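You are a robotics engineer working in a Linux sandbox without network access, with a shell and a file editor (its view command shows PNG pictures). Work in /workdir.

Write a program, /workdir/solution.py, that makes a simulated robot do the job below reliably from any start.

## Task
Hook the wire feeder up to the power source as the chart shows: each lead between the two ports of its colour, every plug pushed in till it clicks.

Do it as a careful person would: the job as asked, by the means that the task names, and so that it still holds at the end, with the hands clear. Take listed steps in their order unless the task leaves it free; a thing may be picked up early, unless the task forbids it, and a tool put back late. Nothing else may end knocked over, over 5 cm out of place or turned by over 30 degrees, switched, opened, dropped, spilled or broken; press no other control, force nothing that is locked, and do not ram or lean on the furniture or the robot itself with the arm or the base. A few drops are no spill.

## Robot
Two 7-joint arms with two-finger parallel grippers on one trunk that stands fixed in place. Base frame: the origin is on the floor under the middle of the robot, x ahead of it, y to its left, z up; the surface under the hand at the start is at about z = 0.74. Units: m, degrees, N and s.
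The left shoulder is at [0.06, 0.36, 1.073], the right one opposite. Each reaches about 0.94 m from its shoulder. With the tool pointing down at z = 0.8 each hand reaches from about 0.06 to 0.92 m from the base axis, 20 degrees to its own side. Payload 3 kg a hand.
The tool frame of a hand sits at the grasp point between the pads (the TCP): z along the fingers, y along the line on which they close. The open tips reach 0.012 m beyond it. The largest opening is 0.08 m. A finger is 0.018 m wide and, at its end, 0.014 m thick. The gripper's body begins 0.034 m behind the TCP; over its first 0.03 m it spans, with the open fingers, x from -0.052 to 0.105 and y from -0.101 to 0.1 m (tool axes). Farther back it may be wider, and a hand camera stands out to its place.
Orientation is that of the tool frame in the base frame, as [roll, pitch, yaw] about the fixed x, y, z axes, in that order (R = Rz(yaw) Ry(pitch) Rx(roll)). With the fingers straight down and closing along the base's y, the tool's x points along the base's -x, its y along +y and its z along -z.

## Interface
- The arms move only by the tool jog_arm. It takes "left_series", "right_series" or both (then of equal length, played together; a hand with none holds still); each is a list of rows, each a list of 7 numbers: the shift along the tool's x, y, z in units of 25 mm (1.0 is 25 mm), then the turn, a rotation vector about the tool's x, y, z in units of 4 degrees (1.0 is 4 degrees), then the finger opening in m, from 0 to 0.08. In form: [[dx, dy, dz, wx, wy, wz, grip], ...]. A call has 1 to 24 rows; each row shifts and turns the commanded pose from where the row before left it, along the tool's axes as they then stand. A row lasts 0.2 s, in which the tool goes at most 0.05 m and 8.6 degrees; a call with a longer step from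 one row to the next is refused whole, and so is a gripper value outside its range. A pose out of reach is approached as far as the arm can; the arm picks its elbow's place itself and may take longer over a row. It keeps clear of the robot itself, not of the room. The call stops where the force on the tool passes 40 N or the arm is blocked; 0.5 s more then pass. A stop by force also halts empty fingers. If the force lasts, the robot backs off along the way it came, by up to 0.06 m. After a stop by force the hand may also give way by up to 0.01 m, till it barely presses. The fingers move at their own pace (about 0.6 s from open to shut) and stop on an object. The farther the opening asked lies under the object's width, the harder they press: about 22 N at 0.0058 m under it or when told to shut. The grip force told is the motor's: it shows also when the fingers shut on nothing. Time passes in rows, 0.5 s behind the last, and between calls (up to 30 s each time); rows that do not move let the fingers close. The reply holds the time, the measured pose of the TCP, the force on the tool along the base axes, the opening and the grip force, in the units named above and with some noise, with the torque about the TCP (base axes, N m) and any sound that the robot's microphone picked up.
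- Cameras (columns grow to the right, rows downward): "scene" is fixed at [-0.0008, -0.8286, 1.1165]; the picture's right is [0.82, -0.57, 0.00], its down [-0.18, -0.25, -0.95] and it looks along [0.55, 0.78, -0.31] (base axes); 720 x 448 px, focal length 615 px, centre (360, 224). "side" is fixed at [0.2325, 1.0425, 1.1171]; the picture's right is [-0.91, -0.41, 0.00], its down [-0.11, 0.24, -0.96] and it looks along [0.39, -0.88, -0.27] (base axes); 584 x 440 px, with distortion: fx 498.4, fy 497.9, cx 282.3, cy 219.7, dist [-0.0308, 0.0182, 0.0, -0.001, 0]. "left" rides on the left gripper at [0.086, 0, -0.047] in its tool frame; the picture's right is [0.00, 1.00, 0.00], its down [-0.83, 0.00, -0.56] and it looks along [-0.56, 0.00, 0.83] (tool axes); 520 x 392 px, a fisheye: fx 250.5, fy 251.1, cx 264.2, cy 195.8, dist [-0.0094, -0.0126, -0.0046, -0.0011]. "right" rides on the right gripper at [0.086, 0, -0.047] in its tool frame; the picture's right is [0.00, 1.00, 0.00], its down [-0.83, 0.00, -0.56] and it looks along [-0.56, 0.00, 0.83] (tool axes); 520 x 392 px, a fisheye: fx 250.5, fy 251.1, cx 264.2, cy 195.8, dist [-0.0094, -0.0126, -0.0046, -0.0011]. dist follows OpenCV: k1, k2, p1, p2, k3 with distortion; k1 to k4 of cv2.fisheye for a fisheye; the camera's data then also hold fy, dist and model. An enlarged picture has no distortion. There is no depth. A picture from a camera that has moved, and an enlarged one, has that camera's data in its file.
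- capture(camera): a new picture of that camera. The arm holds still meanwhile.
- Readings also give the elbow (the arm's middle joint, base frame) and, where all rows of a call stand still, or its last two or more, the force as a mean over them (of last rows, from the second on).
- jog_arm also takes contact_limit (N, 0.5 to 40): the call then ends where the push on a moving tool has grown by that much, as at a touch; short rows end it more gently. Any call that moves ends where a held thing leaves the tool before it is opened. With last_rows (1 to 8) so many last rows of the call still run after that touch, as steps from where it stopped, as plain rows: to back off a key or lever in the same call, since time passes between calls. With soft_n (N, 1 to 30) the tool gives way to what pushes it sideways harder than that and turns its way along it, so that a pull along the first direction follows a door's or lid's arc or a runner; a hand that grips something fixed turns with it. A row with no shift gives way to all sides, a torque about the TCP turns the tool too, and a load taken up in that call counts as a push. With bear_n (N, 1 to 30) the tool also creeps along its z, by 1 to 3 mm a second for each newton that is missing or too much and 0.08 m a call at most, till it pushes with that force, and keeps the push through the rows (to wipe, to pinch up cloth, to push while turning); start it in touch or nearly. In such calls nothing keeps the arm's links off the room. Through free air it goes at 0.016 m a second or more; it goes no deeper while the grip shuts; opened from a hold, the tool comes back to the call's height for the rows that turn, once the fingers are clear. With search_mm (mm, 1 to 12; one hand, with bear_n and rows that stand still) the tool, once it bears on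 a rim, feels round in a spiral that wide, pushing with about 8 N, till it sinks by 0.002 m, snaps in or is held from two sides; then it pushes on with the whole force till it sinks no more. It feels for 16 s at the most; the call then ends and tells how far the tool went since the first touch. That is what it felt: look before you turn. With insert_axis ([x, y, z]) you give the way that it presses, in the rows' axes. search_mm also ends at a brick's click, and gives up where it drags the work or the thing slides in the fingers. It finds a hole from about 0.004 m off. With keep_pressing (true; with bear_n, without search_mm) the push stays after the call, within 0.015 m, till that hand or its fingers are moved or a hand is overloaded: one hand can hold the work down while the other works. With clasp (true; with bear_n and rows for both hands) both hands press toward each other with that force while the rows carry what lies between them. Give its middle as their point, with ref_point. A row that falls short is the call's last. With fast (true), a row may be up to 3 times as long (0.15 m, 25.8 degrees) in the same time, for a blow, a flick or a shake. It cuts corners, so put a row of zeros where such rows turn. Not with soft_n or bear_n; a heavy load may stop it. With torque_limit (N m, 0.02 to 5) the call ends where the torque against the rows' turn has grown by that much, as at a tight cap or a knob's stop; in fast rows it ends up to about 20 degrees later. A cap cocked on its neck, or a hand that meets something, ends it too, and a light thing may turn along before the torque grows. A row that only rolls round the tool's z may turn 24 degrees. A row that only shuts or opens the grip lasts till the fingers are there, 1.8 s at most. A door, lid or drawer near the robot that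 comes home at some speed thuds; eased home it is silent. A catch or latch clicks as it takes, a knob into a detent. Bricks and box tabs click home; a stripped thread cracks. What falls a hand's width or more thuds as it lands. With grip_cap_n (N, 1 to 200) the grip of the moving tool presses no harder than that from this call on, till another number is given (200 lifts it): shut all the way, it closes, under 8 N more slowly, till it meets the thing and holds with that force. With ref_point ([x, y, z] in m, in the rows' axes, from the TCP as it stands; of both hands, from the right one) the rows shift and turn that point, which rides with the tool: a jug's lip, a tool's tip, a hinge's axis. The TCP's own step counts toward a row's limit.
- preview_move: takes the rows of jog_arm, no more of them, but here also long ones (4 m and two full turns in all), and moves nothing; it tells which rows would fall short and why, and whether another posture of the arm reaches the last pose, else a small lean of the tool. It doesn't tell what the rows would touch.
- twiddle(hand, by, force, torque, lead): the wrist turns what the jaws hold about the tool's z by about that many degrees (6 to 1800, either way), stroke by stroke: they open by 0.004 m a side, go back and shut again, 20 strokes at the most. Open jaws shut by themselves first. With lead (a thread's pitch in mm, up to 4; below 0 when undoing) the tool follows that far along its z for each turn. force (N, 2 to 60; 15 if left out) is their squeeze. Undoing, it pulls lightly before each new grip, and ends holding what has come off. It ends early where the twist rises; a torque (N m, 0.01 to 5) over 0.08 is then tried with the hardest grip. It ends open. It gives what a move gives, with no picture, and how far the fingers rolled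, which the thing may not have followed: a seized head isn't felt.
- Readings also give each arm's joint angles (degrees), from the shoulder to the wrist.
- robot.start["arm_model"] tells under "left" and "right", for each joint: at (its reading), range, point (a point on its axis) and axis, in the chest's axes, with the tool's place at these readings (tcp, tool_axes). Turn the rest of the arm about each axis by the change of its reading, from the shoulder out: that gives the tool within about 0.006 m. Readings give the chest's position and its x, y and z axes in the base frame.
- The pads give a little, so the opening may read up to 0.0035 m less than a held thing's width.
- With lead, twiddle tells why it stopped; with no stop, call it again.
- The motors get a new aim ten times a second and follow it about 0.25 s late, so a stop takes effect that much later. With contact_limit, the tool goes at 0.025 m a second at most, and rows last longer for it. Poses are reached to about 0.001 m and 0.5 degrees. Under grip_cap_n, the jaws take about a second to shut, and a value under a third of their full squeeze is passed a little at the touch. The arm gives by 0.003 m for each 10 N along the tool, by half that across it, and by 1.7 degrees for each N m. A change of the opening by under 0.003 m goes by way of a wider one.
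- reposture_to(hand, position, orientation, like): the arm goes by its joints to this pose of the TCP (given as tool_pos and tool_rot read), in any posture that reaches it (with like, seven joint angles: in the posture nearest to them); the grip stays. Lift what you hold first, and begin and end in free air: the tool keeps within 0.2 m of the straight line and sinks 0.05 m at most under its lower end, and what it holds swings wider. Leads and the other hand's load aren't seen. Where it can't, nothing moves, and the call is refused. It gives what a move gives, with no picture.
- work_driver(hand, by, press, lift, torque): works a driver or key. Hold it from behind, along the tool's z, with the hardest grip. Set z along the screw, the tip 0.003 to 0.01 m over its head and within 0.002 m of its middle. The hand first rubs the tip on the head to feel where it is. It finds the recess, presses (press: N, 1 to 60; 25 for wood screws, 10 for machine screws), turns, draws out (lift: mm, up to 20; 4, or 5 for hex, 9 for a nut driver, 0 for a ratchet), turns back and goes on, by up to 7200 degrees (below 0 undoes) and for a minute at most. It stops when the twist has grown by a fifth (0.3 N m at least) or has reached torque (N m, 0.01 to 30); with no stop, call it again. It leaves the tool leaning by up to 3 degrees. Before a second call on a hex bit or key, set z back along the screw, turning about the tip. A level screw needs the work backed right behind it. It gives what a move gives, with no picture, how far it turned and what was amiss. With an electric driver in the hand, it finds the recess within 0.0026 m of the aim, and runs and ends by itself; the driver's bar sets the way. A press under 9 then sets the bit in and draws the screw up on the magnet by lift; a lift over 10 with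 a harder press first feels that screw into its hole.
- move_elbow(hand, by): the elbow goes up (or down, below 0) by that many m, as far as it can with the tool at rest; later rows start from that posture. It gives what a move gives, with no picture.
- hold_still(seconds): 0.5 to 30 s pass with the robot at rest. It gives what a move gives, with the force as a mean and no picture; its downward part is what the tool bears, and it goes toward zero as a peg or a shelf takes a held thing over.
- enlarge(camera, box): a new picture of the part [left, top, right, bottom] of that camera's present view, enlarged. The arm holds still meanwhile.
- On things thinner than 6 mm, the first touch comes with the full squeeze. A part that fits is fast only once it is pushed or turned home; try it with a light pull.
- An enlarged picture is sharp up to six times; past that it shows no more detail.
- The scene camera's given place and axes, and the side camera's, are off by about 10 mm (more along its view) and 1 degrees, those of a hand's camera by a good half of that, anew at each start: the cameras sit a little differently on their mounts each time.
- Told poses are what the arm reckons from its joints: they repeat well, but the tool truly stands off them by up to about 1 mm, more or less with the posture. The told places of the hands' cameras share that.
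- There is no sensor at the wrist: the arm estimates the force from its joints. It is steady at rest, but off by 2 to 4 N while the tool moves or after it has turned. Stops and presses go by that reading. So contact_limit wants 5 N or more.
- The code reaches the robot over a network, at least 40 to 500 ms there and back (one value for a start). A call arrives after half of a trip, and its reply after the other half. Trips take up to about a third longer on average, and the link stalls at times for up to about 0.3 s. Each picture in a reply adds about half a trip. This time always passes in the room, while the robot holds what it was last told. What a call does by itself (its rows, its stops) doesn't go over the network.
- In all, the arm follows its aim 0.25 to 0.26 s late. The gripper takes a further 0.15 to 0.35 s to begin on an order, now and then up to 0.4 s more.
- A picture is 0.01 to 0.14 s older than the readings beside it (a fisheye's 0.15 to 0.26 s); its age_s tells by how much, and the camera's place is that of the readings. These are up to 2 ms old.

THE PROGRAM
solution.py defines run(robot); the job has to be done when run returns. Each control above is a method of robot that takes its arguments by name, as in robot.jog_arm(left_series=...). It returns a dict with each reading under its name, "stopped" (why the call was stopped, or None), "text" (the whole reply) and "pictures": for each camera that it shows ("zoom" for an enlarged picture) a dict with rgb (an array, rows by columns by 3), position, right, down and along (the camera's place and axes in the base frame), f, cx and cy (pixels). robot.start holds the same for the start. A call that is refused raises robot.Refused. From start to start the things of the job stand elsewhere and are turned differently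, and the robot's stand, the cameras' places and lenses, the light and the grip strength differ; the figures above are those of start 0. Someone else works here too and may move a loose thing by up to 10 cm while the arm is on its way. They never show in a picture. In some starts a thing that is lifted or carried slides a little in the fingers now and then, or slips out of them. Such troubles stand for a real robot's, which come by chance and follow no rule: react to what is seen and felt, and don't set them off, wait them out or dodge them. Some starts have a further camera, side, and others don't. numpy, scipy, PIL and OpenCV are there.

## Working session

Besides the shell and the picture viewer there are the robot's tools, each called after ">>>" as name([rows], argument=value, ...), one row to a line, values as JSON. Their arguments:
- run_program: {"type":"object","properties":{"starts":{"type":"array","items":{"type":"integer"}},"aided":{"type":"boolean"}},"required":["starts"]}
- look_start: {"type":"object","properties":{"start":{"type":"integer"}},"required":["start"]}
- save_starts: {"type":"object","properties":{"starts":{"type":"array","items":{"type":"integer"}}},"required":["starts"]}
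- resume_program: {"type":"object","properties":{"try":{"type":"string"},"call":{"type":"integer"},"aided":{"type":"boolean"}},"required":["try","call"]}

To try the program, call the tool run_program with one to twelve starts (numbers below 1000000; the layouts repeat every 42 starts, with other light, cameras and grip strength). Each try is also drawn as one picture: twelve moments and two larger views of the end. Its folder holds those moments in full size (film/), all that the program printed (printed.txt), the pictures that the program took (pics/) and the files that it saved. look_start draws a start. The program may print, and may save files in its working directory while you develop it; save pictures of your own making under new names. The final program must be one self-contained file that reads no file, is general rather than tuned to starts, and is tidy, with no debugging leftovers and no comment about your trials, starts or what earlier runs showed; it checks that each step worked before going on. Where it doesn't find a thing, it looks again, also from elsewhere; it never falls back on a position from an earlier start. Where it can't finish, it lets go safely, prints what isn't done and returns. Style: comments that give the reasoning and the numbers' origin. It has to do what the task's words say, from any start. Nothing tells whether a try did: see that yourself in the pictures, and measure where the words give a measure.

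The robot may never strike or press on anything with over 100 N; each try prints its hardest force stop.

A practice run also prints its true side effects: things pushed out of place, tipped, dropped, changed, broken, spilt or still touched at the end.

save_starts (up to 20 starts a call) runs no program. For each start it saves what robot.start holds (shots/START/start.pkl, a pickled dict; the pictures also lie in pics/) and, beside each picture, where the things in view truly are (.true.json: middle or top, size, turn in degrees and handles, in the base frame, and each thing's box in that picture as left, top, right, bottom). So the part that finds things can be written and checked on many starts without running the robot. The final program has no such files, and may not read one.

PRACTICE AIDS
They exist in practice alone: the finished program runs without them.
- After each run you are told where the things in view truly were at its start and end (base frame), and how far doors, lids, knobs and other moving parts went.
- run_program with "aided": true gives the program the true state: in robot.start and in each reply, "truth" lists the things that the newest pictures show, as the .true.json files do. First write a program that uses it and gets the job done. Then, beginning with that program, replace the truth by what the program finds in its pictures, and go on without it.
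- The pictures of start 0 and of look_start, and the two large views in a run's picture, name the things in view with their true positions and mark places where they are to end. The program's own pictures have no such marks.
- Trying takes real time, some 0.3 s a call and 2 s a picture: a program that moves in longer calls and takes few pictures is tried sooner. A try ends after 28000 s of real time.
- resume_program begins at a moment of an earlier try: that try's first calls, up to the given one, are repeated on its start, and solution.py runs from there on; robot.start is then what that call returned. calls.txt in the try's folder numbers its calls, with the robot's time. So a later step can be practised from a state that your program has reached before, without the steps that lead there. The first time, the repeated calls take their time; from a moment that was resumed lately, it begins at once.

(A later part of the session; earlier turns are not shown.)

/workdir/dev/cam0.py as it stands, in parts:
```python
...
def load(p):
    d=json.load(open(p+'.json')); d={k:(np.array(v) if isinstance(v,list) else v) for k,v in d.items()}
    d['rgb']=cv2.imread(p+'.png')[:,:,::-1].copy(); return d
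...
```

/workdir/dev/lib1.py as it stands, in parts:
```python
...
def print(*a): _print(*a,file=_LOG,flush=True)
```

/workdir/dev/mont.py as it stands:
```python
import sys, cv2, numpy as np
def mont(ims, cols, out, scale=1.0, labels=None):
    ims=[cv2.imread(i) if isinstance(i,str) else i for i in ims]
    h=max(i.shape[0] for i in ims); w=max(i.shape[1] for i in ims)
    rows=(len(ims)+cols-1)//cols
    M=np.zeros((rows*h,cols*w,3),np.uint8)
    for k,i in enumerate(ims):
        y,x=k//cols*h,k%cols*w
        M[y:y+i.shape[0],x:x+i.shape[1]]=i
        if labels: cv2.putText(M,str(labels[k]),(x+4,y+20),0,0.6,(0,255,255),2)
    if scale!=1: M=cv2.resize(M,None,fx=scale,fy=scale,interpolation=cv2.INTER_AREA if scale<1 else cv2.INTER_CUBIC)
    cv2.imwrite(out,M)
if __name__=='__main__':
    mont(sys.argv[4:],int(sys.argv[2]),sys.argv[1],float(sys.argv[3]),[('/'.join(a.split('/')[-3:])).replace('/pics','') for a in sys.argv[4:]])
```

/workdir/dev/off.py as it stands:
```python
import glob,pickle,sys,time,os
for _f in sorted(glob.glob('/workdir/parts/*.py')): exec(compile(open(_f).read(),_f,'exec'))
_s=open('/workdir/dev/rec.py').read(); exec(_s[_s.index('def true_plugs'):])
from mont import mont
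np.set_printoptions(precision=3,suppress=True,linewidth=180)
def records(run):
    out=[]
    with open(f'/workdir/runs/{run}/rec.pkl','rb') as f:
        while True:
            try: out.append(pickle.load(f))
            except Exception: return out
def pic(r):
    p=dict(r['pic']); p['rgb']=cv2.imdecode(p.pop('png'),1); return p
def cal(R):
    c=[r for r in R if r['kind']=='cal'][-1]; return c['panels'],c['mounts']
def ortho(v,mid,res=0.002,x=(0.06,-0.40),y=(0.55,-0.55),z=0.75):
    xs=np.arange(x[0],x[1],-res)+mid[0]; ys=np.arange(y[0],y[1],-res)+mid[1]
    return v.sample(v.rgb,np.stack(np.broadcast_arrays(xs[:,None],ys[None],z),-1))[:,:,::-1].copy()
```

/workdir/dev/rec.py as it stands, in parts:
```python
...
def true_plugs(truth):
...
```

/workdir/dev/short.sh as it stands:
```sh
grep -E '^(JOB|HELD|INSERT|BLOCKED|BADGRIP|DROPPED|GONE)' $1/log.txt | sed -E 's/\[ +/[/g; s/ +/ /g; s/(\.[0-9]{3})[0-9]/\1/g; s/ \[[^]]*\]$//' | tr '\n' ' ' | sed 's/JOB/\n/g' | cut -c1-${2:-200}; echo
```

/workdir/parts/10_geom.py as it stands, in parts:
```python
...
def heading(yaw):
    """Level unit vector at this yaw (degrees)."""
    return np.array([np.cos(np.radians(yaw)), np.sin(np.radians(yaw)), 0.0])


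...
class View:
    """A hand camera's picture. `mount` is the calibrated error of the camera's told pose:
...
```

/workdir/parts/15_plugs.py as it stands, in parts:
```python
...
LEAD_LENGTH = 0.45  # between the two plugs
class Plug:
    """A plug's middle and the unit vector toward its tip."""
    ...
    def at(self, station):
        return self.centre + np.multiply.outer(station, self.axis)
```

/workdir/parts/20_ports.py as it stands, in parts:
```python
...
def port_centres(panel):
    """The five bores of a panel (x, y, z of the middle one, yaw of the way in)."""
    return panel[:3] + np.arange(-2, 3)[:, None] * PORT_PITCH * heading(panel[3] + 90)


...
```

```bash
cd /workdir && ls runs/008_start0 runs/008_start0/film && cat > dev/show_surveys.py <<'E'
from off import *
ims=[];lab=[]
for s in range(8):
    R=records(f'008_start{s}'); panels,mounts=cal(R); mid=(panels[0][:3]+panels[1][:3])/2
    S=[r for r in R if r.get('tag')=='survey'][:2]
    O=[ortho(View(pic(r),mounts[r['hand']]),mid,res=0.0018,x=(0.1,-0.40),y=(0.6,-0.6)) for r in S]
    w=O[0].shape[1]; O[0][:,w//2:]=O[1][:,w//2:]
    ims.append(O[0]); lab.append(f'{s} mid {mid[:2].round(2)}')
mont(ims,2,'/tmp/a.png',labels=lab)
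E
cd dev && python show_surveys.py; cd ..; cat shots/0/pics/*scene*.true.json | head -c 3500
```

```text
runs/008_start0:
calls.txt
film
film.png
log.txt
pics
printed.txt
rec.pkl
solution.py

runs/008_start0/film:
00_0s.png
01_26s.png
02_50s.png
03_73s.png
04_99s.png
05_125s.png
06_157s.png
07_195s.png
08_243s.png
09_303s.png
10_374s.png
11_460s.png
{"time_s": 0.0, "things": [{"name": "blue water hose", "centre": [0.369, 0.22, 0.744], "corners": [[0.475, 0.277, 0.749], [0.31, 0.268, 0.741], [0.3, 0.184, 0.739], [0.469, 0.153, 0.749]], "top_z": 0.75, "box": [145, 213, 259, 252]}, {"name": "blue plug", "centre": [0.505, 0.276, 0.749], "size": [0.019, 0.019, 0.066], "yaw": -93.0, "tilt": 90, "foot_top_z": [0.74, 0.759], "box": [233, 207, 264, 218]}, {"name": "blue plug", "centre": [0.5, 0.152, 0.749], "size": [0.019, 0.019, 0.066], "yaw": -93.0, "tilt": 90, "foot_top_z": [0.74, 0.759], "box": [258, 223, 291, 236]}, {"name": "black welding cable", "centre": [0.358, 0.043, 0.743], "corners": [[0.46, 0.099, 0.752], [0.302, 0.09, 0.736], [0.295, 0.002, 0.732], [0.452, -0.025, 0.754]], "top_z": 0.755, "box": [175, 238, 299, 294]}, {"name": "black plug", "centre": [0.494, 0.097, 0.752], "size": [0.025, 0.024, 0.074], "yaw": -94.0, "tilt": 90, "foot_top_z": [0.74, 0.764], "box": [266, 228, 306, 246]}, {"name": "black plug", "centre": [0.487, -0.027, 0.753], "size": [0.025, 0.024, 0.074], "yaw": -93.0, "tilt": 88, "foot_top_z": [0.739, 0.766], "box": [297, 249, 340, 268]}, {"name": "red water hose", "centre": [0.471, -0.033, 0.745], "corners": [[0.578, -0.089, 0.749], [0.571, 0.035, 0.749], [0.409, 0.008, 0.744], [0.412, -0.082, 0.743]], "top_z": 0.75, "box": [261, 238, 386, 288]}, {"name": "red plug", "centre": [0.602, 0.037, 0.749], "size": [0.019, 0.019, 0.066], "yaw": -87.0, "tilt":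 90, "foot_top_z": [0.74, 0.759], "box": [339, 230, 370, 244]}, {"name": "red plug", "centre": [0.609, -0.087, 0.749], "size": [0.019, 0.019, 0.066], "yaw": -87.0, "tilt": 90, "foot_top_z": [0.74, 0.759], "box": [384, 250, 416, 265]}, {"name": "grey control lead", "centre": [0.418, -0.223, 0.745], "corners": [[0.536, -0.244, 0.751], [0.492, -0.128, 0.751], [0.343, -0.208, 0.743], [0.379, -0.285, 0.743]], "top_z": 0.752, "box": [292, 278, 431, 353]}, {"name": "grey plug", "centre": [0.519, -0.118, 0.751], "size": [0.022, 0.021, 0.062], "yaw": -69.0, "tilt": 90, "foot_top_z": [0.74, 0.761], "box": [354, 263, 381, 284]}, {"name": "grey plug", "centre": [0.563, -0.234, 0.751], "size": [0.022, 0.021, 0.062], "yaw": -69.0, "tilt": 90, "foot_top_z": [0.74, 0.761], "box": [426, 281, 453, 305]}, {"name": "green gas hose", "centre": [0.373, -0.302, 0.747], "corners": [[0.492, -0.307, 0.749], [0.347, -0.228, 0.75], [0.298, -0.307, 0.742], [0.423, -0.415, 0.749]], "top_z": 0.75, "box": [286, 322, 453, 392]}, {"name": "green plug", "centre": [0.516, -0.325, 0.749], "size": [0.018, 0.018, 0.064], "yaw": -127.0, "tilt": 90, "foot_top_z": [0.74, 0.758], "box": [434, 321, 485, 336]}, {"name": "green plug", "centre": [0.449, -0.432, 0.749], "size": [0.018, 0.018, 0.064], "yaw": -122.0, "tilt": 90, "foot_top_z": [0.74, 0.758], "box": [452, 375, 512, 393]}, {"name": "power source", "centre": [0.874, 0.132, 0.886], "size": [0.264, 0.39, 0.293], "yaw": -88.0, "tilt": 0, "foot_top_z": [0.74, 1.033], "box": [325, 67, 551, 235]}]}
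```

View /tmp/a.png

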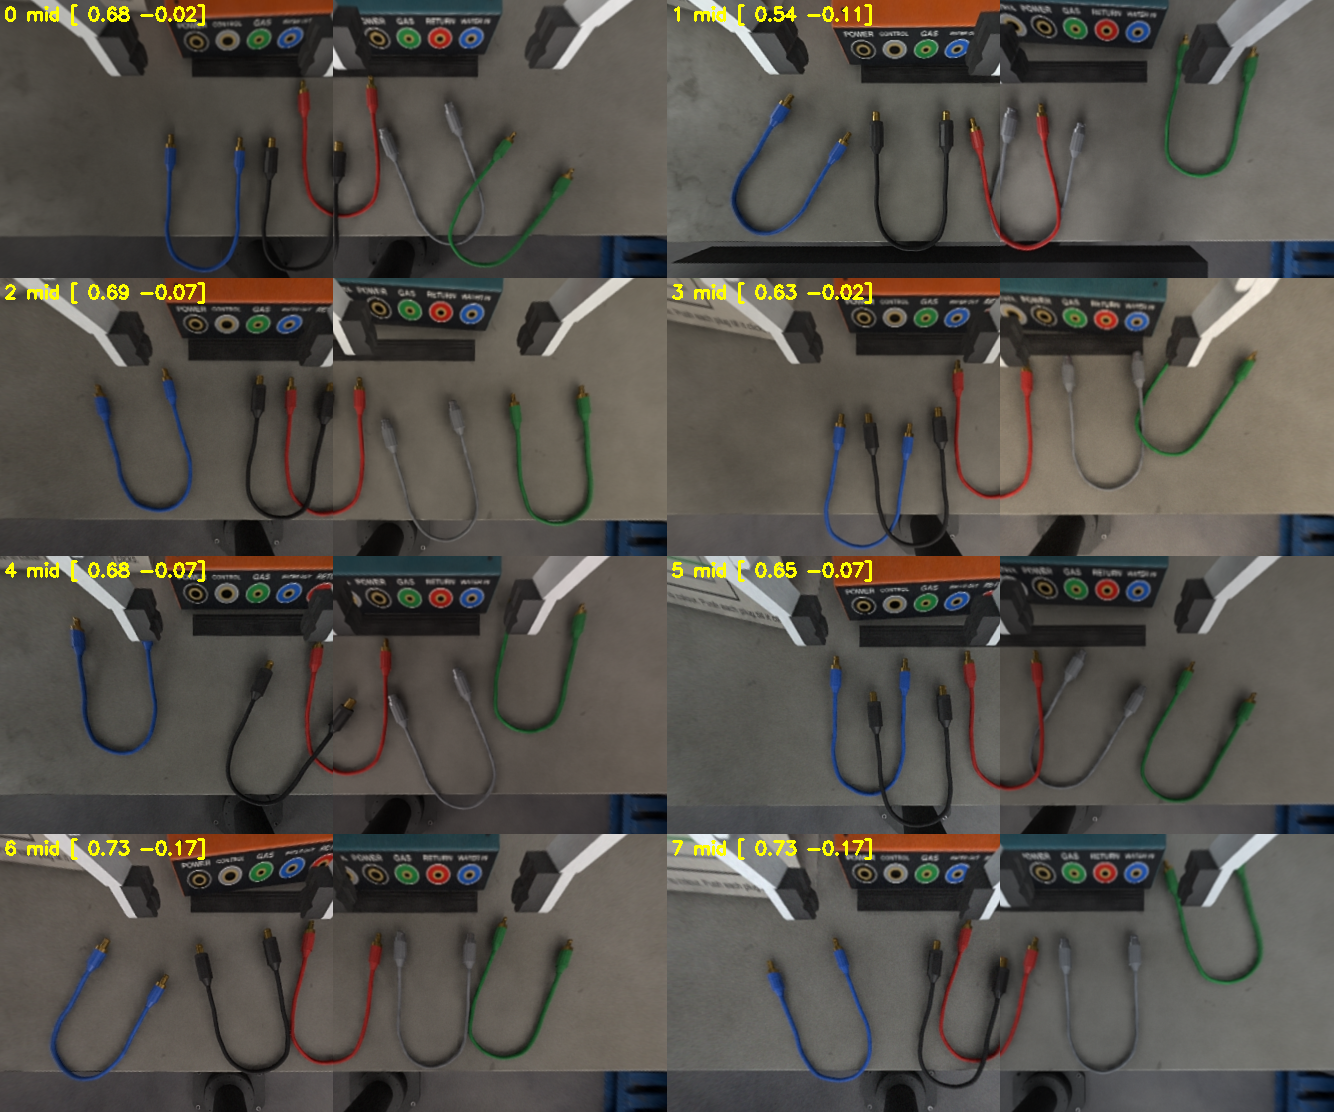

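```bash
cd /workdir && cat dev/truth.py | head -30; for s in 0 1 2 3 4 5 6 7; do echo "== $s"; grep -nE '^JOB|pop|thud|left the tool' runs/008_start$s/log.txt | grep -B1 -E 'pop|thud|left the' | cut -c1-150; done; python -c "import mujoco" ; pip list 2>/dev/null | head -30
```

```text
import json,glob,pickle,sys
def things(s):
    T={}
    for f in glob.glob(f'shots/{s}/pics/*.true.json'):
        for t in json.load(open(f))['things']:
            t.pop('box',None); T[(t['name'],tuple(t.get('centre',t.get('top',[]))))]=t
    return [T[k] for k in sorted(T)]
if __name__=='__main__':
  for s in map(int,sys.argv[1:]):
    st=pickle.load(open(f'shots/{s}/start.pkl','rb'))
    T=things(s)
    print(s,'chest',st['chest position'],'sh',st['arm_model']['left']['point'][0],'L',st['left_tool_pos'],st['left_tool_rot'],'R',st['right_tool_pos'], 'cam',st['pictures']['left']['f'],st['pictures']['left'].get('model'),st['pictures']['left']['rgb'].shape)
    print('   ',' '.join(f"{t['name'][:3]}({t['centre'][0]:.2f},{t['centre'][1]:.2f},{t['yaw']+90:.0f}{'' if t['tilt']==90 else ',t%d'%t['tilt']})" for t in T if 'plug' in t['name']))
    print('   ',[(t['name'],t['centre'],t.get('size'),t.get('yaw'),t.get('foot_top_z')) for t in T if 'plug' not in t['name'] and 'corners' not in t])
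== 0
== 1
379:JOB 343 blue 0 right  [ 0.391 -0.024  0.753] 46 4 [ 0.5072 -0.0209  0.785 ]
400: ! 363 ['heard: thud']
== 2
== 3
178:JOB 162 red 0 left  [0.55  0.055 0.75 ] -3 0 [0.613  0.0217 0.7847]
197: ! 181 ['heard: thud']
== 4
91:JOB 92 black 1 right  [ 0.552 -0.169  0.756] -42 9 [ 0.6609 -0.16    0.7841]
109: ! 109 ['stopped in row 16 (right hand): the held thing left the tool; the commanded pose is now the measured one']
--
187:JOB 186 red 1 right  [ 0.625 -0.103  0.75 ] 9 0 [ 0.6631 -0.258   0.7841]
196: ! 196 ['heard: pop']
208:JOB 207 grey 0 left  [0.663 0.121 0.787] 13 5 [0.6678 0.1278 0.7841]
211: ! 208 ['heard: pop, thud']
== 5
200:JOB 197 red 0 right  [0.551 0.002 0.75 ] 16 0 [ 0.632  -0.0224  0.7844]
220: ! 217 ['heard: thud']
== 6
408:JOB 397 black 1 right  [ 0.711 -0.251  0.783] -2 -1 [ 0.711  -0.2594  0.7849]
419: ! 407 ['stopped in row 4 (right hand): the held thing left the tool; the commanded pose is now the measured one']
422: ! 409 ['heard: pop']
== 7
```

```bash
cd /workdir && cat > dev/layouts.py <<'E'
from off import *
import json
def lead_curve(a,b):
    t=np.linspace(0,1,40)[:,None]; p,q=a.at(a.shape.rear),b.at(b.shape.rear)
    for k in np.arange(0.02,0.4,0.005):
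        c=(1-t)**3*p+3*t*(1-t)**2*(p-k*a.axis)+3*t*t*(1-t)*(q-k*b.axis)+t**3*q
        if np.linalg.norm(np.diff(c,axis=0),axis=1).sum()>=LEAD_LENGTH: break
    return c
BGR=dict(black=(0,0,0),grey=(150,150,150),green=(0,170,0),blue=(255,80,0),red=(0,0,255))
def layout(s):
    T=[]
    for f in glob.glob(f'/workdir/shots/{s}/pics/*.true.json'):
        for t in json.load(open(f))['things']:
            if not any(t['name']==u['name'] and t['centre']==u['centre'] for u in T): T.append(t)
    return T
if __name__=='__main__':
  ims=[]
  order=[['red','blue','green','grey','black'],['blue','red','green','black','grey']]
  for s in range(20):
    T=layout(s); P=true_plugs(T); src=[t for t in T if t['name']=='power source'][0]
    fy=src['yaw']+90; face=np.array(src['centre'])-0.195*heading(fy); mid=face-[0,0.14,0]
    im=np.full((200,400,3),255,np.uint8); px=lambda p:np.rint(np.stack([200-(p[...,1]-mid[1])*330,40-(p[...,0]-mid[0])*330],-1)).astype(np.int32)
    cv2.line(im,(0,159),(400,159),(200,200,200),1); cv2.rectangle(im,(0,0),(399,199),(0,0,0),1)
    H={}
    for m in (0,1):
        for k,c in enumerate(port_centres(np.array([mid[0],mid[1]+0.14-0.28*m,0,0]))): cv2.circle(im,tuple(px(c)),5,BGR[order[m][k]],-1); H[order[m][k],m]=Plug(order[m][k],c-[0.017,0,0],[1,0,0])
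    for c in ('red','black'): 
        for p in px(lead_curve(H[c,0],H[c,1])): cv2.circle(im,tuple(p),1,BGR[c],-1)
    for c in ('grey','green','blue','red','black'):
        Q=[p for p in P if p.colour==c]
        for p in Q: cv2.line(im,tuple(px(p.at(-0.025))),tuple(px(p.at(0.028))),BGR[c],5)
        if len(Q)==2: cv2.polylines(im,[px(lead_curve(*Q))],False,BGR[c],2)
    cv2.putText(im,f'{s} {mid[:2].round(2)}',(4,16),0,0.5,(0,0,0),1); ims.append(im)
    print(s,sorted({t['name'] for t in T if 'plug' not in t['name'] and 'corners' not in t}))
  mont(ims,4,'/tmp/a.png')
E
cd dev && python layouts.py | sort -k2 | uniq -f1 -c
```

```text
      6 0 ['power source']Traceback (most recent call last):
  File "/workdir/dev/layouts.py", line 20, in <module>
    T=layout(s); P=true_plugs(T); src=[t for t in T if t['name']=='power source'][0]
                                      ~~~~~~~~~~~~~~~~~~~~~~~~~~~~~~~~~~~~~~~~~~~^^^
IndexError: list index out of range
```

View /tmp/a.png

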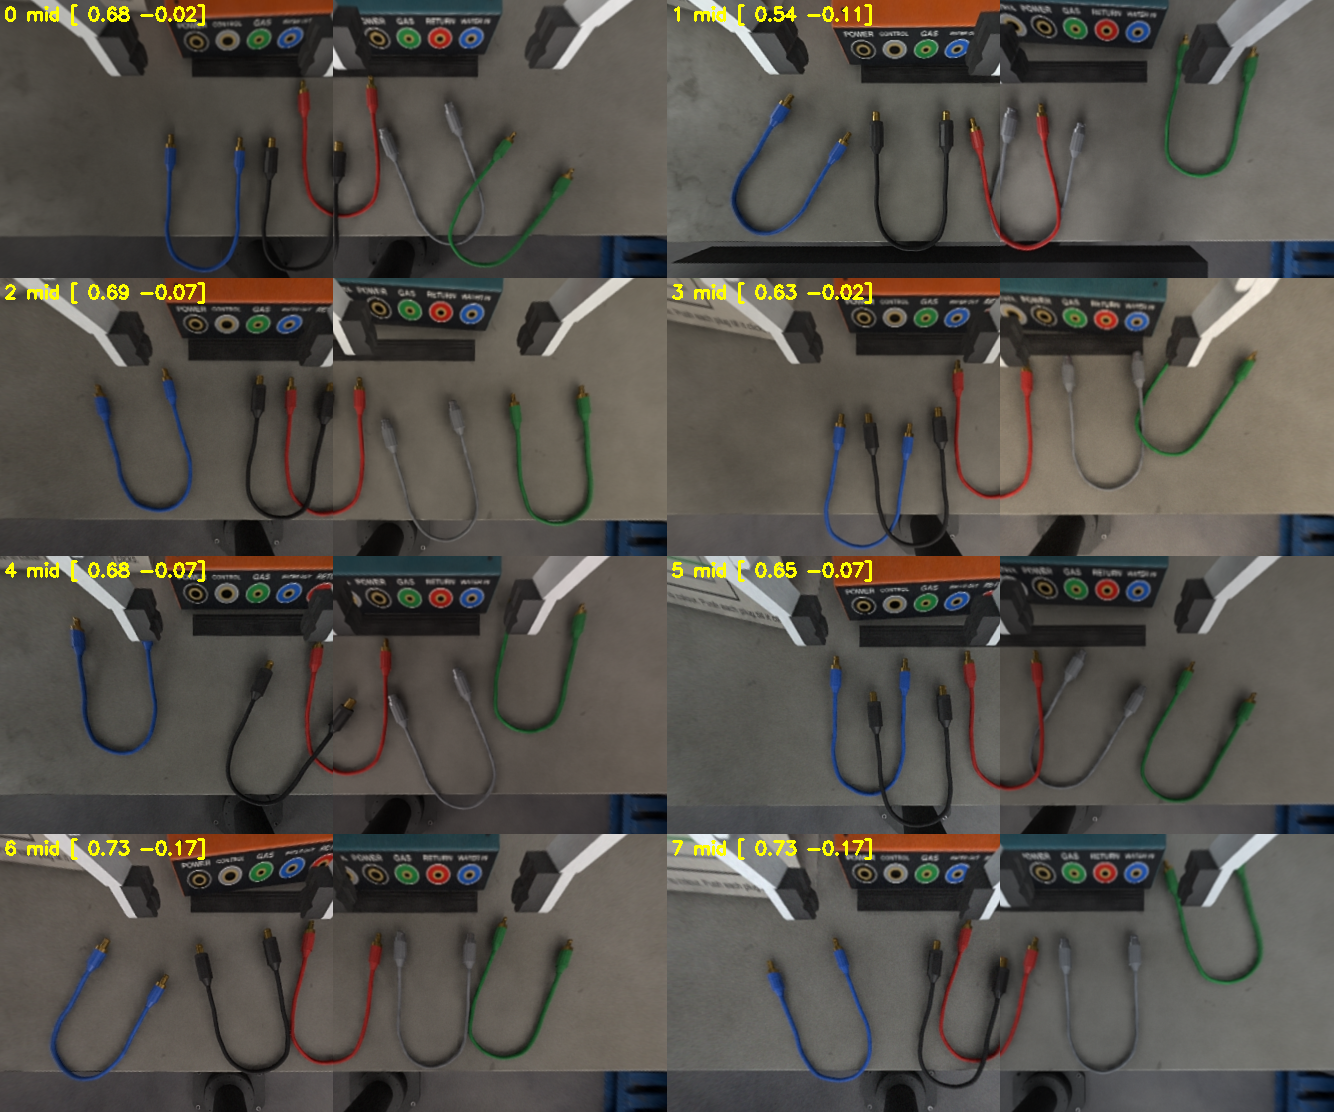

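```bash
cd /workdir/dev && python - <<'E'
s=open('layouts.py').read()
s=s.replace("src=[t for t in T if t['name']=='power source'][0]","src=[t for t in T if t['name'] in ('power source','wire feeder')]\n    if not src: src=[dict(name='power source',yaw=-90,centre=np.mean([p.centre for p in P if p.colour=='red'],0)+[0.195+0.09,0.14,0])]; print('guess',s)\n    src=src[0]")
s=s.replace("mid=face-[0,0.14,0]","mid=face-[0,0.14 if src['name']=='power source' else -0.14,0]")
open('layouts.py','w').write(s)
E
python layouts.py 2>&1| sort -k2 | uniq -f1 -c; python -c "import mujoco; print(mujoco.__version__)" 2>&1
```

```text
      1 guess 14
      1 guess 15
      1 guess 6
      1 guess 7
      2 14 ['hook-up chart']
     12 0 ['power source']
      4 10 ['wire feeder']
      2 6 []
3.10.0
```

View /tmp/a.png

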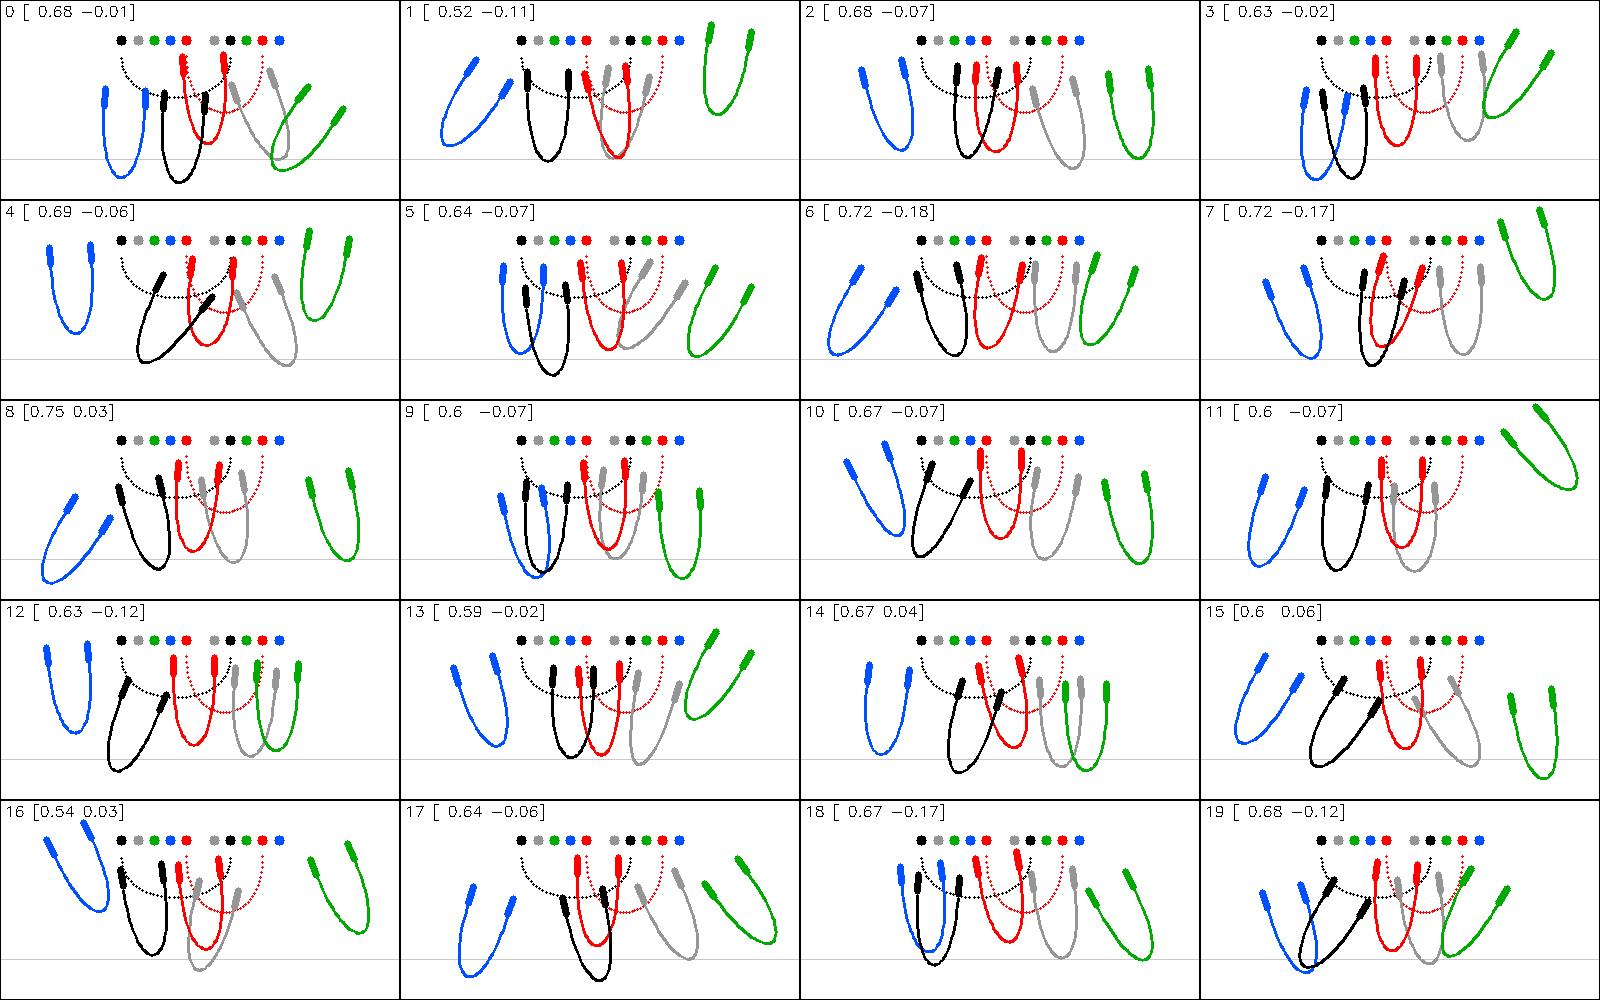

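```bash
cd /workdir/dev && cat > show_seq.py <<'E'
from off import *
run=sys.argv[1]; a,b=int(sys.argv[2]),int(sys.argv[3])
R=records(run); panels,mounts=cal(R); mid=(panels[0][:3]+panels[1][:3])/2
S=[r for r in R if r.get('tag')=='survey']; ims=[];lab=[]
for k in range(a,min(b,len(S)//2)):
    O=[ortho(View(pic(r),mounts[r['hand']]),mid,res=0.0022,x=(0.07,-0.40),y=(0.55,-0.55)) for r in S[2*k:2*k+2]]
    w=O[0].shape[1]; O[0][:,w//2:]=O[1][:,w//2:]
    ims.append(O[0]); lab.append(f"{k} n{S[2*k]['n']}")
mont(ims,3,'/tmp/b.png',labels=lab)
E
python show_seq.py 008_start2 0 15; cd ..; sh dev/short.sh runs/008_start2 130
```

```text
 26 black 1 right [0.564 -0.061 0.752] -10 0 HELD [0.4 0.7 -0.1] 0 -3 35.3 INSERT False 0.2/9 0.3/22 
 48 black 1 right [0.585 -0.162 0.753] -8 0 HELD [-0.8 1.2 0.6] 1 0 35.2 INSERT True 3.2/2 5.8/6 8.9/3 11.5/5 12.7/8 15.7/9 18.2/1
 75 black 0 left [0.583 0.063 0.753] 29 0 HELD [0.8 0.6 1. ] 0 0 35.2 INSERT True 3.9/1 5.9/4 9.0/2 11.6/5 13.2/9 15.4/9 17.9/12 1
 102 grey 0 left [0.506 -0.175 0.751] 15 0 HELD [0.3 0.8 0.3] 0 0 34.9 INSERT True 2.9/5 5.2/5 7.1/11 10.8/11 11.5/15 
 126 grey 1 right [0.541 -0.244 0.751] -77 0 HELD [0.2 -0.2 -0.4] 0 0 34.9 INSERT True 2.7/5 5.5/7 7.3/11 10.3/2 11.4/13 11.7/24 
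 151 red 1 right [0.578 -0.115 0.75 ] 2 0 BLOCKED BADGRIP 0.0 
 165 red 1 right [0.572 -0.161 0.75 ] -16 0 HELD [0.5 0.9 0.2] 0 0 35.1 INSERT True 2.1/1 5.4/3 7.5/3 11.0/2 13.1/6 14.3/11 17.5/1
 192 red 0 right [0.582 0.018 0.75 ] 32 0 HELD [-0.7 1. 0.3] 1 0 35.0 INSERT False -0.3/10 -0.3/17 
 214 red 0 right [0.584 0.073 0.75 ] 71 0 HELD [0.5 1.6 0.5] -15 -1 34.9 INSERT False 0.2/8 0.3/17 
 236 green 0 right [0.551 -0.401 0.749] 7 0 HELD [0.3 1.3 0.9] 0 0 34.9 INSERT False -0.1/7 -0.1/15 
 259 green 1 right [0.54 -0.287 0.749] -58 0 HELD [0.3 -0.4 0.4] 0 0 34.9 INSERT True 2.5/3 5.7/5 8.6/4 10.7/7 11.9/11 15.5/10 16.
 285 green 0 left [0.567 0.074 0.75 ] 61 3 BLOCKED BADGRIP 0.0 
 299 blue 1 right [0.595 0.222 0.749] 14 0 BADGRIP 0.006 
 312 blue 1 right [0.595 0.222 0.749] 14 0 BADGRIP 0.007 
 325 blue 0 left [0.566 0.343 0.749] 14 0 HELD [0.4 0.7 -0.4] 0 0 35.3 INSERT True 1.8/3 4.6/3 7.7/3 11.0/3 12.5/8 14.2/14 17.0/12
 352 red 0 right [0.589 0.074 0.749] 63 0 BADGRIP 0.0 
 365 red 0 right [0.589 0.074 0.749] 63 0 BADGRIP 0.0 
```

View /tmp/b.png

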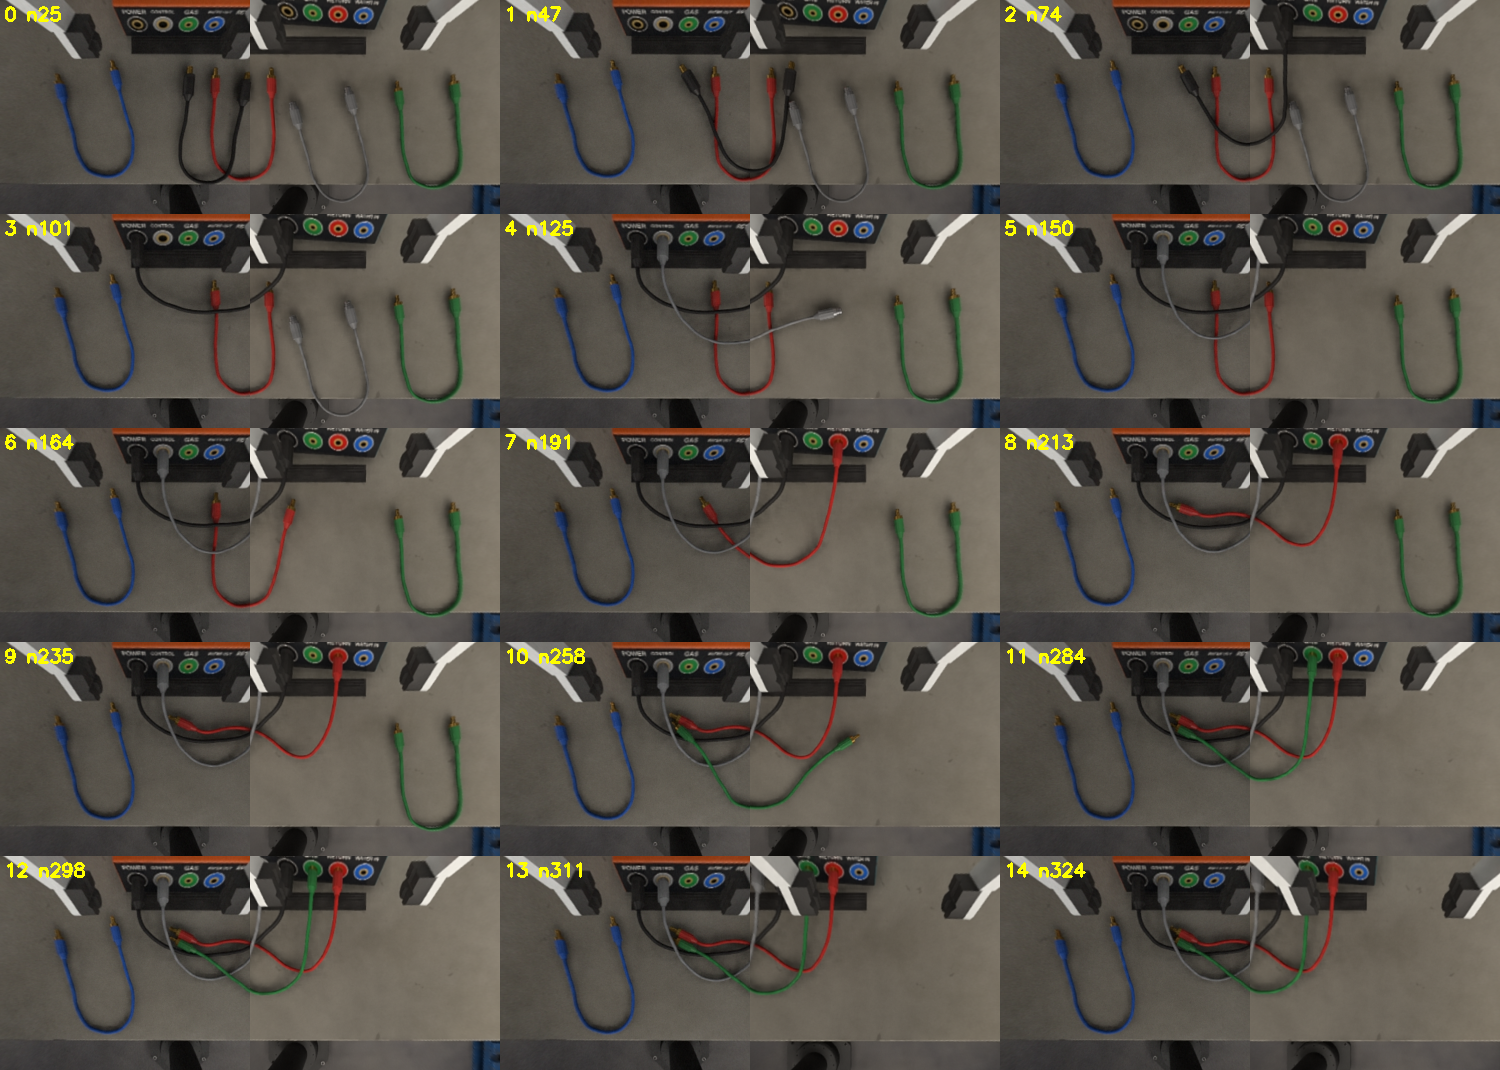

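```bash
cd /workdir && grep -l search_mm runs/*/solution.py; cat runs/008_start3/printed.txt | head; for r in 004_start0 005_start0 006_start0 007_start0; do echo == $r; grep -n -i -E 'search|spiral|felt' runs/$r/printed.txt runs/$r/log.txt 2>/dev/null | head -8 | cut -c1-260; done; python - <<'E'
import pickle
st=pickle.load(open('shots/0/start.pkl','rb'))
print(st.keys()); print(st['arm_model']['left'])
for s in range(20):
    st=pickle.load(open(f'shots/{s}/start.pkl','rb')); p=st['pictures']['left']; q=st['pictures']['right']
    print(s,st['chest position'],p['rgb'].shape,round(p['f']),p.get('model'),q['rgb'].shape,round(q['f']),q.get('model'),st['left_tool_pos'],st['right_tool_pos'])
E
```

```text
runs/004_start0/solution.py
done 5
== 004_start0
== 005_start0
== 006_start0
== 007_start0
dict_keys(['stopped', 'text', 'clock', 'left_tool_pos', 'left_tool_rot', 'left_contact_force', 'left_ft_torque', 'left_finger_gap', 'left_grip_force', 'left_joint angles', 'left_elbow', 'right_tool_pos', 'right_tool_rot', 'right_contact_force', 'right_ft_torque', 'right_finger_gap', 'right_grip_force', 'right_joint angles', 'right_elbow', 'chest position', 'chest axes', 'pictures', 'arm_model'])
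{'at': [13.23, 2.31, 7.5, 120.69, -0.33, 57.0, 20.9], 'range': [[-164.0, 164.0], [-99.0, 99.0], [-164.0, 164.0], [6.0, 174.0], [-164.0, 164.0], [-33.0, 179.0], [-209.0, 119.0]], 'point': [[0.06, 0.36, 0.0], [0.06, 0.36, 0.0], [0.0724, 0.3571, 0.3157], [0.1495, 0.3279, 0.3125], [0.4925, 0.1974, 0.1727], [0.4925, 0.1974, 0.1727], [0.5748, 0.1659, 0.0657]], 'axis': [[0.0, 0.0, -1.0], [0.2288, 0.9735, 0.0], [-0.0392, 0.0092, -0.9992], [0.3538, 0.9353, -0.0053], [-0.7836, 0.2995, 0.5443], [0.3568, 0.9342, -0.0004], [-0.0002, 0.0005, 1.0]], 'slides': [False, False, False, False, False, False, False], 'tcp': [0.5748, 0.1659, -0.0343], 'tool_axes': [[-1.0, 0.0, -0.0002], [0.0, 1.0, -0.0005], [0.0002, -0.0005, -1.0]]}
0 [-0.0001, -0.0001, 1.0729] (392, 520, 3) 250 fisheye (392, 520, 3) 250 fisheye [0.5748, 0.1658, 1.0388] [0.4953, -0.2545, 1.0409]
1 [-0.0001, 0.0001, 1.0728] (392, 520, 3) 250 fisheye (392, 520, 3) 250 fisheye [0.4779, 0.0832, 1.0697] [0.4273, -0.345, 1.0686]
2 [-0.0001, 0.0002, 1.0733] (392, 520, 3) 250 fisheye (392, 520, 3) 250 fisheye [0.58, 0.1351, 0.982] [0.6205, -0.2924, 1.0285]
3 [0.0, -0.0002, 1.0729] (392, 520, 3) 250 fisheye (392, 520, 3) 250 fisheye [0.5637, 0.1947, 0.9732] [0.5959, -0.3247, 0.9736]
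4 [0.0, 0.0002, 1.0732] (392, 520, 3) 250 fisheye (392, 520, 3) 250 fisheye [0.6759, 0.1371, 1.0531] [0.4867, -0.2594, 1.023]
5 [-0.0001, -0.0, 1.0728] (392, 520, 3) 250 fisheye (392, 520, 3) 250 fisheye [0.6253, 0.1896, 1.0646] [0.5626, -0.3408, 0.9808]
6 [0.0, 0.0, 1.0729] (392, 520, 3) 250 fisheye (392, 520, 3) 250 fisheye [0.5201, 0.0199, 1.036] [0.5123, -0.4569, 1.0508]
7 [-0.0001, -0.0, 1.0728] (392, 520, 3) 250 fisheye (392, 520, 3) 250 fisheye [0.48, 0.0691, 1.0424] [0.468, -0.3196, 1.0366]
8 [-0.0, -0.0, 1.073] (392, 520, 3) 250 fisheye (392, 520, 3) 250 fisheye [0.4815, 0.2786, 1.0697] [0.6662, -0.2047, 1.0424]
9 [-0.0, 0.0, 1.0729] (392, 520, 3) 250 fisheye (392, 520, 3) 250 fisheye [0.6727, 0.1543, 1.0537] [0.5466, -0.3712, 1.0097]
10 [-0.0001, 0.0001, 1.0728] (392, 520, 3) 250 fisheye (392, 520, 3) 250 fisheye [0.5024, 0.1662, 0.9759] [0.5745, -0.297, 1.0134]
11 [-0.0002, -0.0001, 1.0732] (392, 520, 3) 250 fisheye (392, 520, 3) 250 fisheye [0.5847, 0.1867, 1.0708] [0.5328, -0.3311, 1.0634]
12 [-0.0001, -0.0001, 1.073] (392, 520, 3) 250 fisheye (392, 520, 3) 250 fisheye [0.543, 0.1301, 1.058] [0.4219, -0.3505, 0.9797]
13 [0.0, 0.0, 1.0731] (392, 520, 3) 250 fisheye (392, 520, 3) 250 fisheye [0.5916, 0.2439, 1.0091] [0.5615, -0.3254, 0.9917]
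14 [-0.0001, 0.0, 1.0728] (392, 520, 3) 250 fisheye (392, 520, 3) 250 fisheye [0.5358, 0.2728, 1.0069] [0.5496, -0.2587, 1.0773]
15 [-0.0, 0.0002, 1.073] (392, 520, 3) 250 fisheye (392, 520, 3) 250 fisheye [0.5933, 0.3564, 0.9874] [0.5575, -0.1628, 0.99]
16 [0.0002, -0.0001, 1.0731] (392, 520, 3) 250 fisheye (392, 520, 3) 250 fisheye [0.4557, 0.283, 1.0736] [0.642, -0.2244, 1.0634]
17 [0.0, -0.0001, 1.073] (392, 520, 3) 250 fisheye (392, 520, 3) 250 fisheye [0.5425, 0.1723, 1.006] [0.5409, -0.3136, 0.9896]
18 [0.0001, 0.0001, 1.073] (392, 520, 3) 250 fisheye (392, 520, 3) 250 fisheye [0.4795, 0.0738, 1.0116] [0.5483, -0.4215, 1.0456]
19 [-0.0, 0.0, 1.0729] (392, 520, 3) 250 fisheye (392, 520, 3) 250 fisheye [0.5037, 0.1097, 0.9864] [0.4254, -0.3095, 1.006]
```

```bash
cd /workdir && python dev/mont.py /tmp/c.png 2 1 runs/008_start2/film/11_*.png runs/008_start2/film/06_*.png start0/pics/000_side.png start0/pics/000_scene.png
```

```text
(no output)
```

View /tmp/c.png

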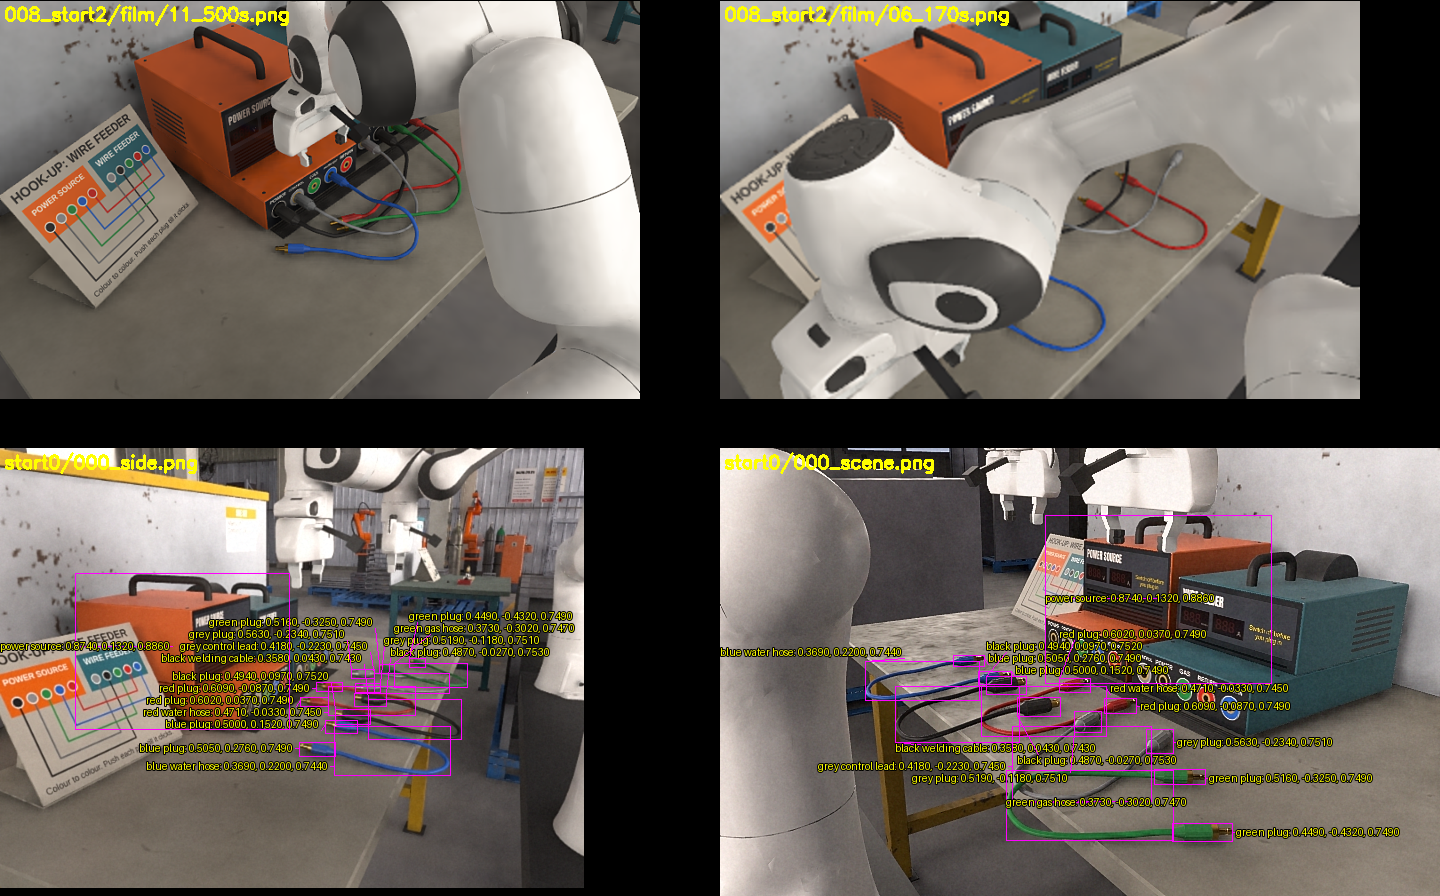

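```bash
cd /workdir && grep -n -B3 -A6 search_mm runs/004_start0/solution.py | cut -c1-220; ls runs/004_start0; tail -25 runs/004_start0/printed.txt | cut -c1-330
```

```text
254-            b.go(h,touch+0.003*(i+1)*a,R,step=0.003,contact_limit=12)
255-            if b.r['stopped']: break
256-        b.plugs(col,h)
257:        b.grip(h,0,3,bear_n=15,search_mm=4,insert_axis=list(map(float,R.T@a)))
258-        b.plugs(col,h)
259-        b.cap('scene',[290,150,410,240])
260-        b.grip(h,0.034)
261-        b.go(h,b.cmd[h][0]+0.06*UP,step=0.02)
262-        b.plugs(col,h)
263-        b.plugs(col)
calls.txt
film
film.png
log.pkl
pics
printed.txt
solution.py
31 43.5 l [0.4876, 0.0982, 0.8158] err [2.6 0.6 1.8] [-0.7 -0.3  0.4] F [-0.5, 0.4, 1.3] gap 0.0398 0.1  ['stops so far: 1, the hardest at 40 N']
32 45.1 l [0.4874, 0.0969, 0.7558] err [ 2.4 -0.7  1.8] [-0.7 -0.2  0.4] F [0.7, 0.9, 0.4] gap 0.0398 0.1  ['stops so far: 1, the hardest at 40 N']
34 46.5 l [0.4874, 0.097, 0.7558] err [ 2.4 -0.6  1.8] [-0.7 -0.3  0.4] F [0.2, 1.1, 0.9] gap 0.0241 22.0  ['stops so far: 1, the hardest at 40 N']
   truth [([0.494, 0.097, 0.752], -4.0, 90), ([0.487, -0.027, 0.753], -3.0, 88)]
36 48.0 l [0.4879, 0.0978, 0.8065] err [2.9 0.2 2.5] [-0.7 -0.3  0.3] F [0.9, 0.5, 0.8] gap 0.0241 22.0  ['stops so far: 1, the hardest at 40 N']
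   truth [([0.495, 0.097, 0.803], -4.0, 90), ([0.487, -0.028, 0.753], -3.0, 88)]
38 50.3 l [0.6095, 0.0247, 0.8052] err [2.5 0.9 2.9] [-0.7 -0.1 -0.1] F [-0.7, 1.4, -1.0] gap 0.0241 22.2  ['stops so far: 1, the hardest at 40 N']
39 51.7 l [0.6351, 0.0249, 0.7856] err [3.1 0.1 3.3] [-0.7 -0.2 -0.2] F [0.8, 1.1, -0.5] gap 0.0241 21.8  ['stops so far: 1, the hardest at 40 N']
   truth [([0.642, 0.025, 0.782], 2.0, 90), ([0.487, -0.032, 0.753], 2.0, 90)]
port [0.683  0.0267 0.7803]
42 53.2 l [0.6389, 0.0247, 0.7854] err [-1.1 -0.4  3.1] [-0.6 -0.   0.1] F [-10.1, 2.1, 0.6] gap 0.0241 21.8  ['stops so far: 1, the hardest at 40 N']
43 54.2 l [0.639, 0.0245, 0.7853] err [-4.  -0.7  3. ] [-0.6 -0.   0.1] F [-17.8, 3.1, 2.5] gap 0.0241 22.4  ['stops so far: 1, the hardest at 40 N']
44 55.2 l [0.6394, 0.0243, 0.7845] err [-6.6 -1.   2.2] [-0.5  0.3  0.1] F [-23.7, 2.6, 1.9] gap 0.0241 22.1  ['stops so far: 1, the hardest at 40 N']
45 56.2 l [0.6419, 0.0242, 0.783] err [-7.1 -1.2  0.7] [-0.5  0.5 -0. ] F [-25.2, 2.9, 1.2] gap 0.0241 22.1  ['stops so far: 1, the hardest at 40 N']
46 57.2 l [0.6449, 0.0243, 0.7827] err [-7.1 -1.2  0.4] [-0.5  0.6 -0. ] F [-26.1, 2.5, 0.2] gap 0.0241 21.9  ['stops so far: 1, the hardest at 40 N']
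47 58.0 l [0.6485, 0.0239, 0.7832] err [-6.5 -1.7  0.9] [-0.6  0.5 -0.1] F [-25.6, 0.0, 0.7] gap 0.0241 22.0  ['stops so far: 1, the hardest at 40 N']
48 59.0 l [0.6511, 0.024, 0.7831] err [-6.9 -1.8  0.8] [-0.6  0.5 -0.1] F [-25.0, 3.4, 0.3] gap 0.0241 21.7  ['stops so far: 1, the hardest at 40 N']
49 60.0 l [0.6538, 0.0239, 0.7834] err [-7.2 -2.   1.1] [-0.6  0.5 -0.1] F [-26.5, 1.4, 0.9] gap 0.0241 21.9  ['stops so far: 1, the hardest at 40 N']
   truth [([0.646, 0.024, 0.78], 2.0, 91), ([0.487, -0.032, 0.753], 2.0, 90)]
51 76.9 l [0.6537, 0.0228, 0.7838] err [-7.3 -3.1  1.5] [-0.7 -0.   0.2] F [-7.7, -1.1, 0.1] gap 0.0241 22.2  ['the left tool went since the first touch: [0.0, -0.0013, 0.0004]', 'stops so far: 1, the hardest at 40 N']
   truth [([0.646, 0.023, 0.781], 3.0, 91), ([0.487, -0.032, 0.753], 2.0, 90)]
54 78.8 l [0.6538, 0.0229, 0.7837] err [ 0.1  0.1 -0.1] [-0.1 -0.  -0. ] F [-0.1, -1.2, 1.2] gap 0.034 0.1  ['stops so far: 1, the hardest at 40 N']
55 80.2 l [0.6568, 0.023, 0.8447] err [3.1 0.2 0.9] [-0.1 -0.1 -0. ] F [0.2, -0.8, 0.4] gap 0.034 0.0  ['stops so far: 1, the hardest at 40 N']
   truth [([0.638, 0.02, 0.756], -14.0, 85), ([0.487, -0.032, 0.753], 2.0, 90)]
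   truth [([0.638, 0.02, 0.756], -14.0, 85), ([0.487, -0.032, 0.753], 2.0, 90)]
```

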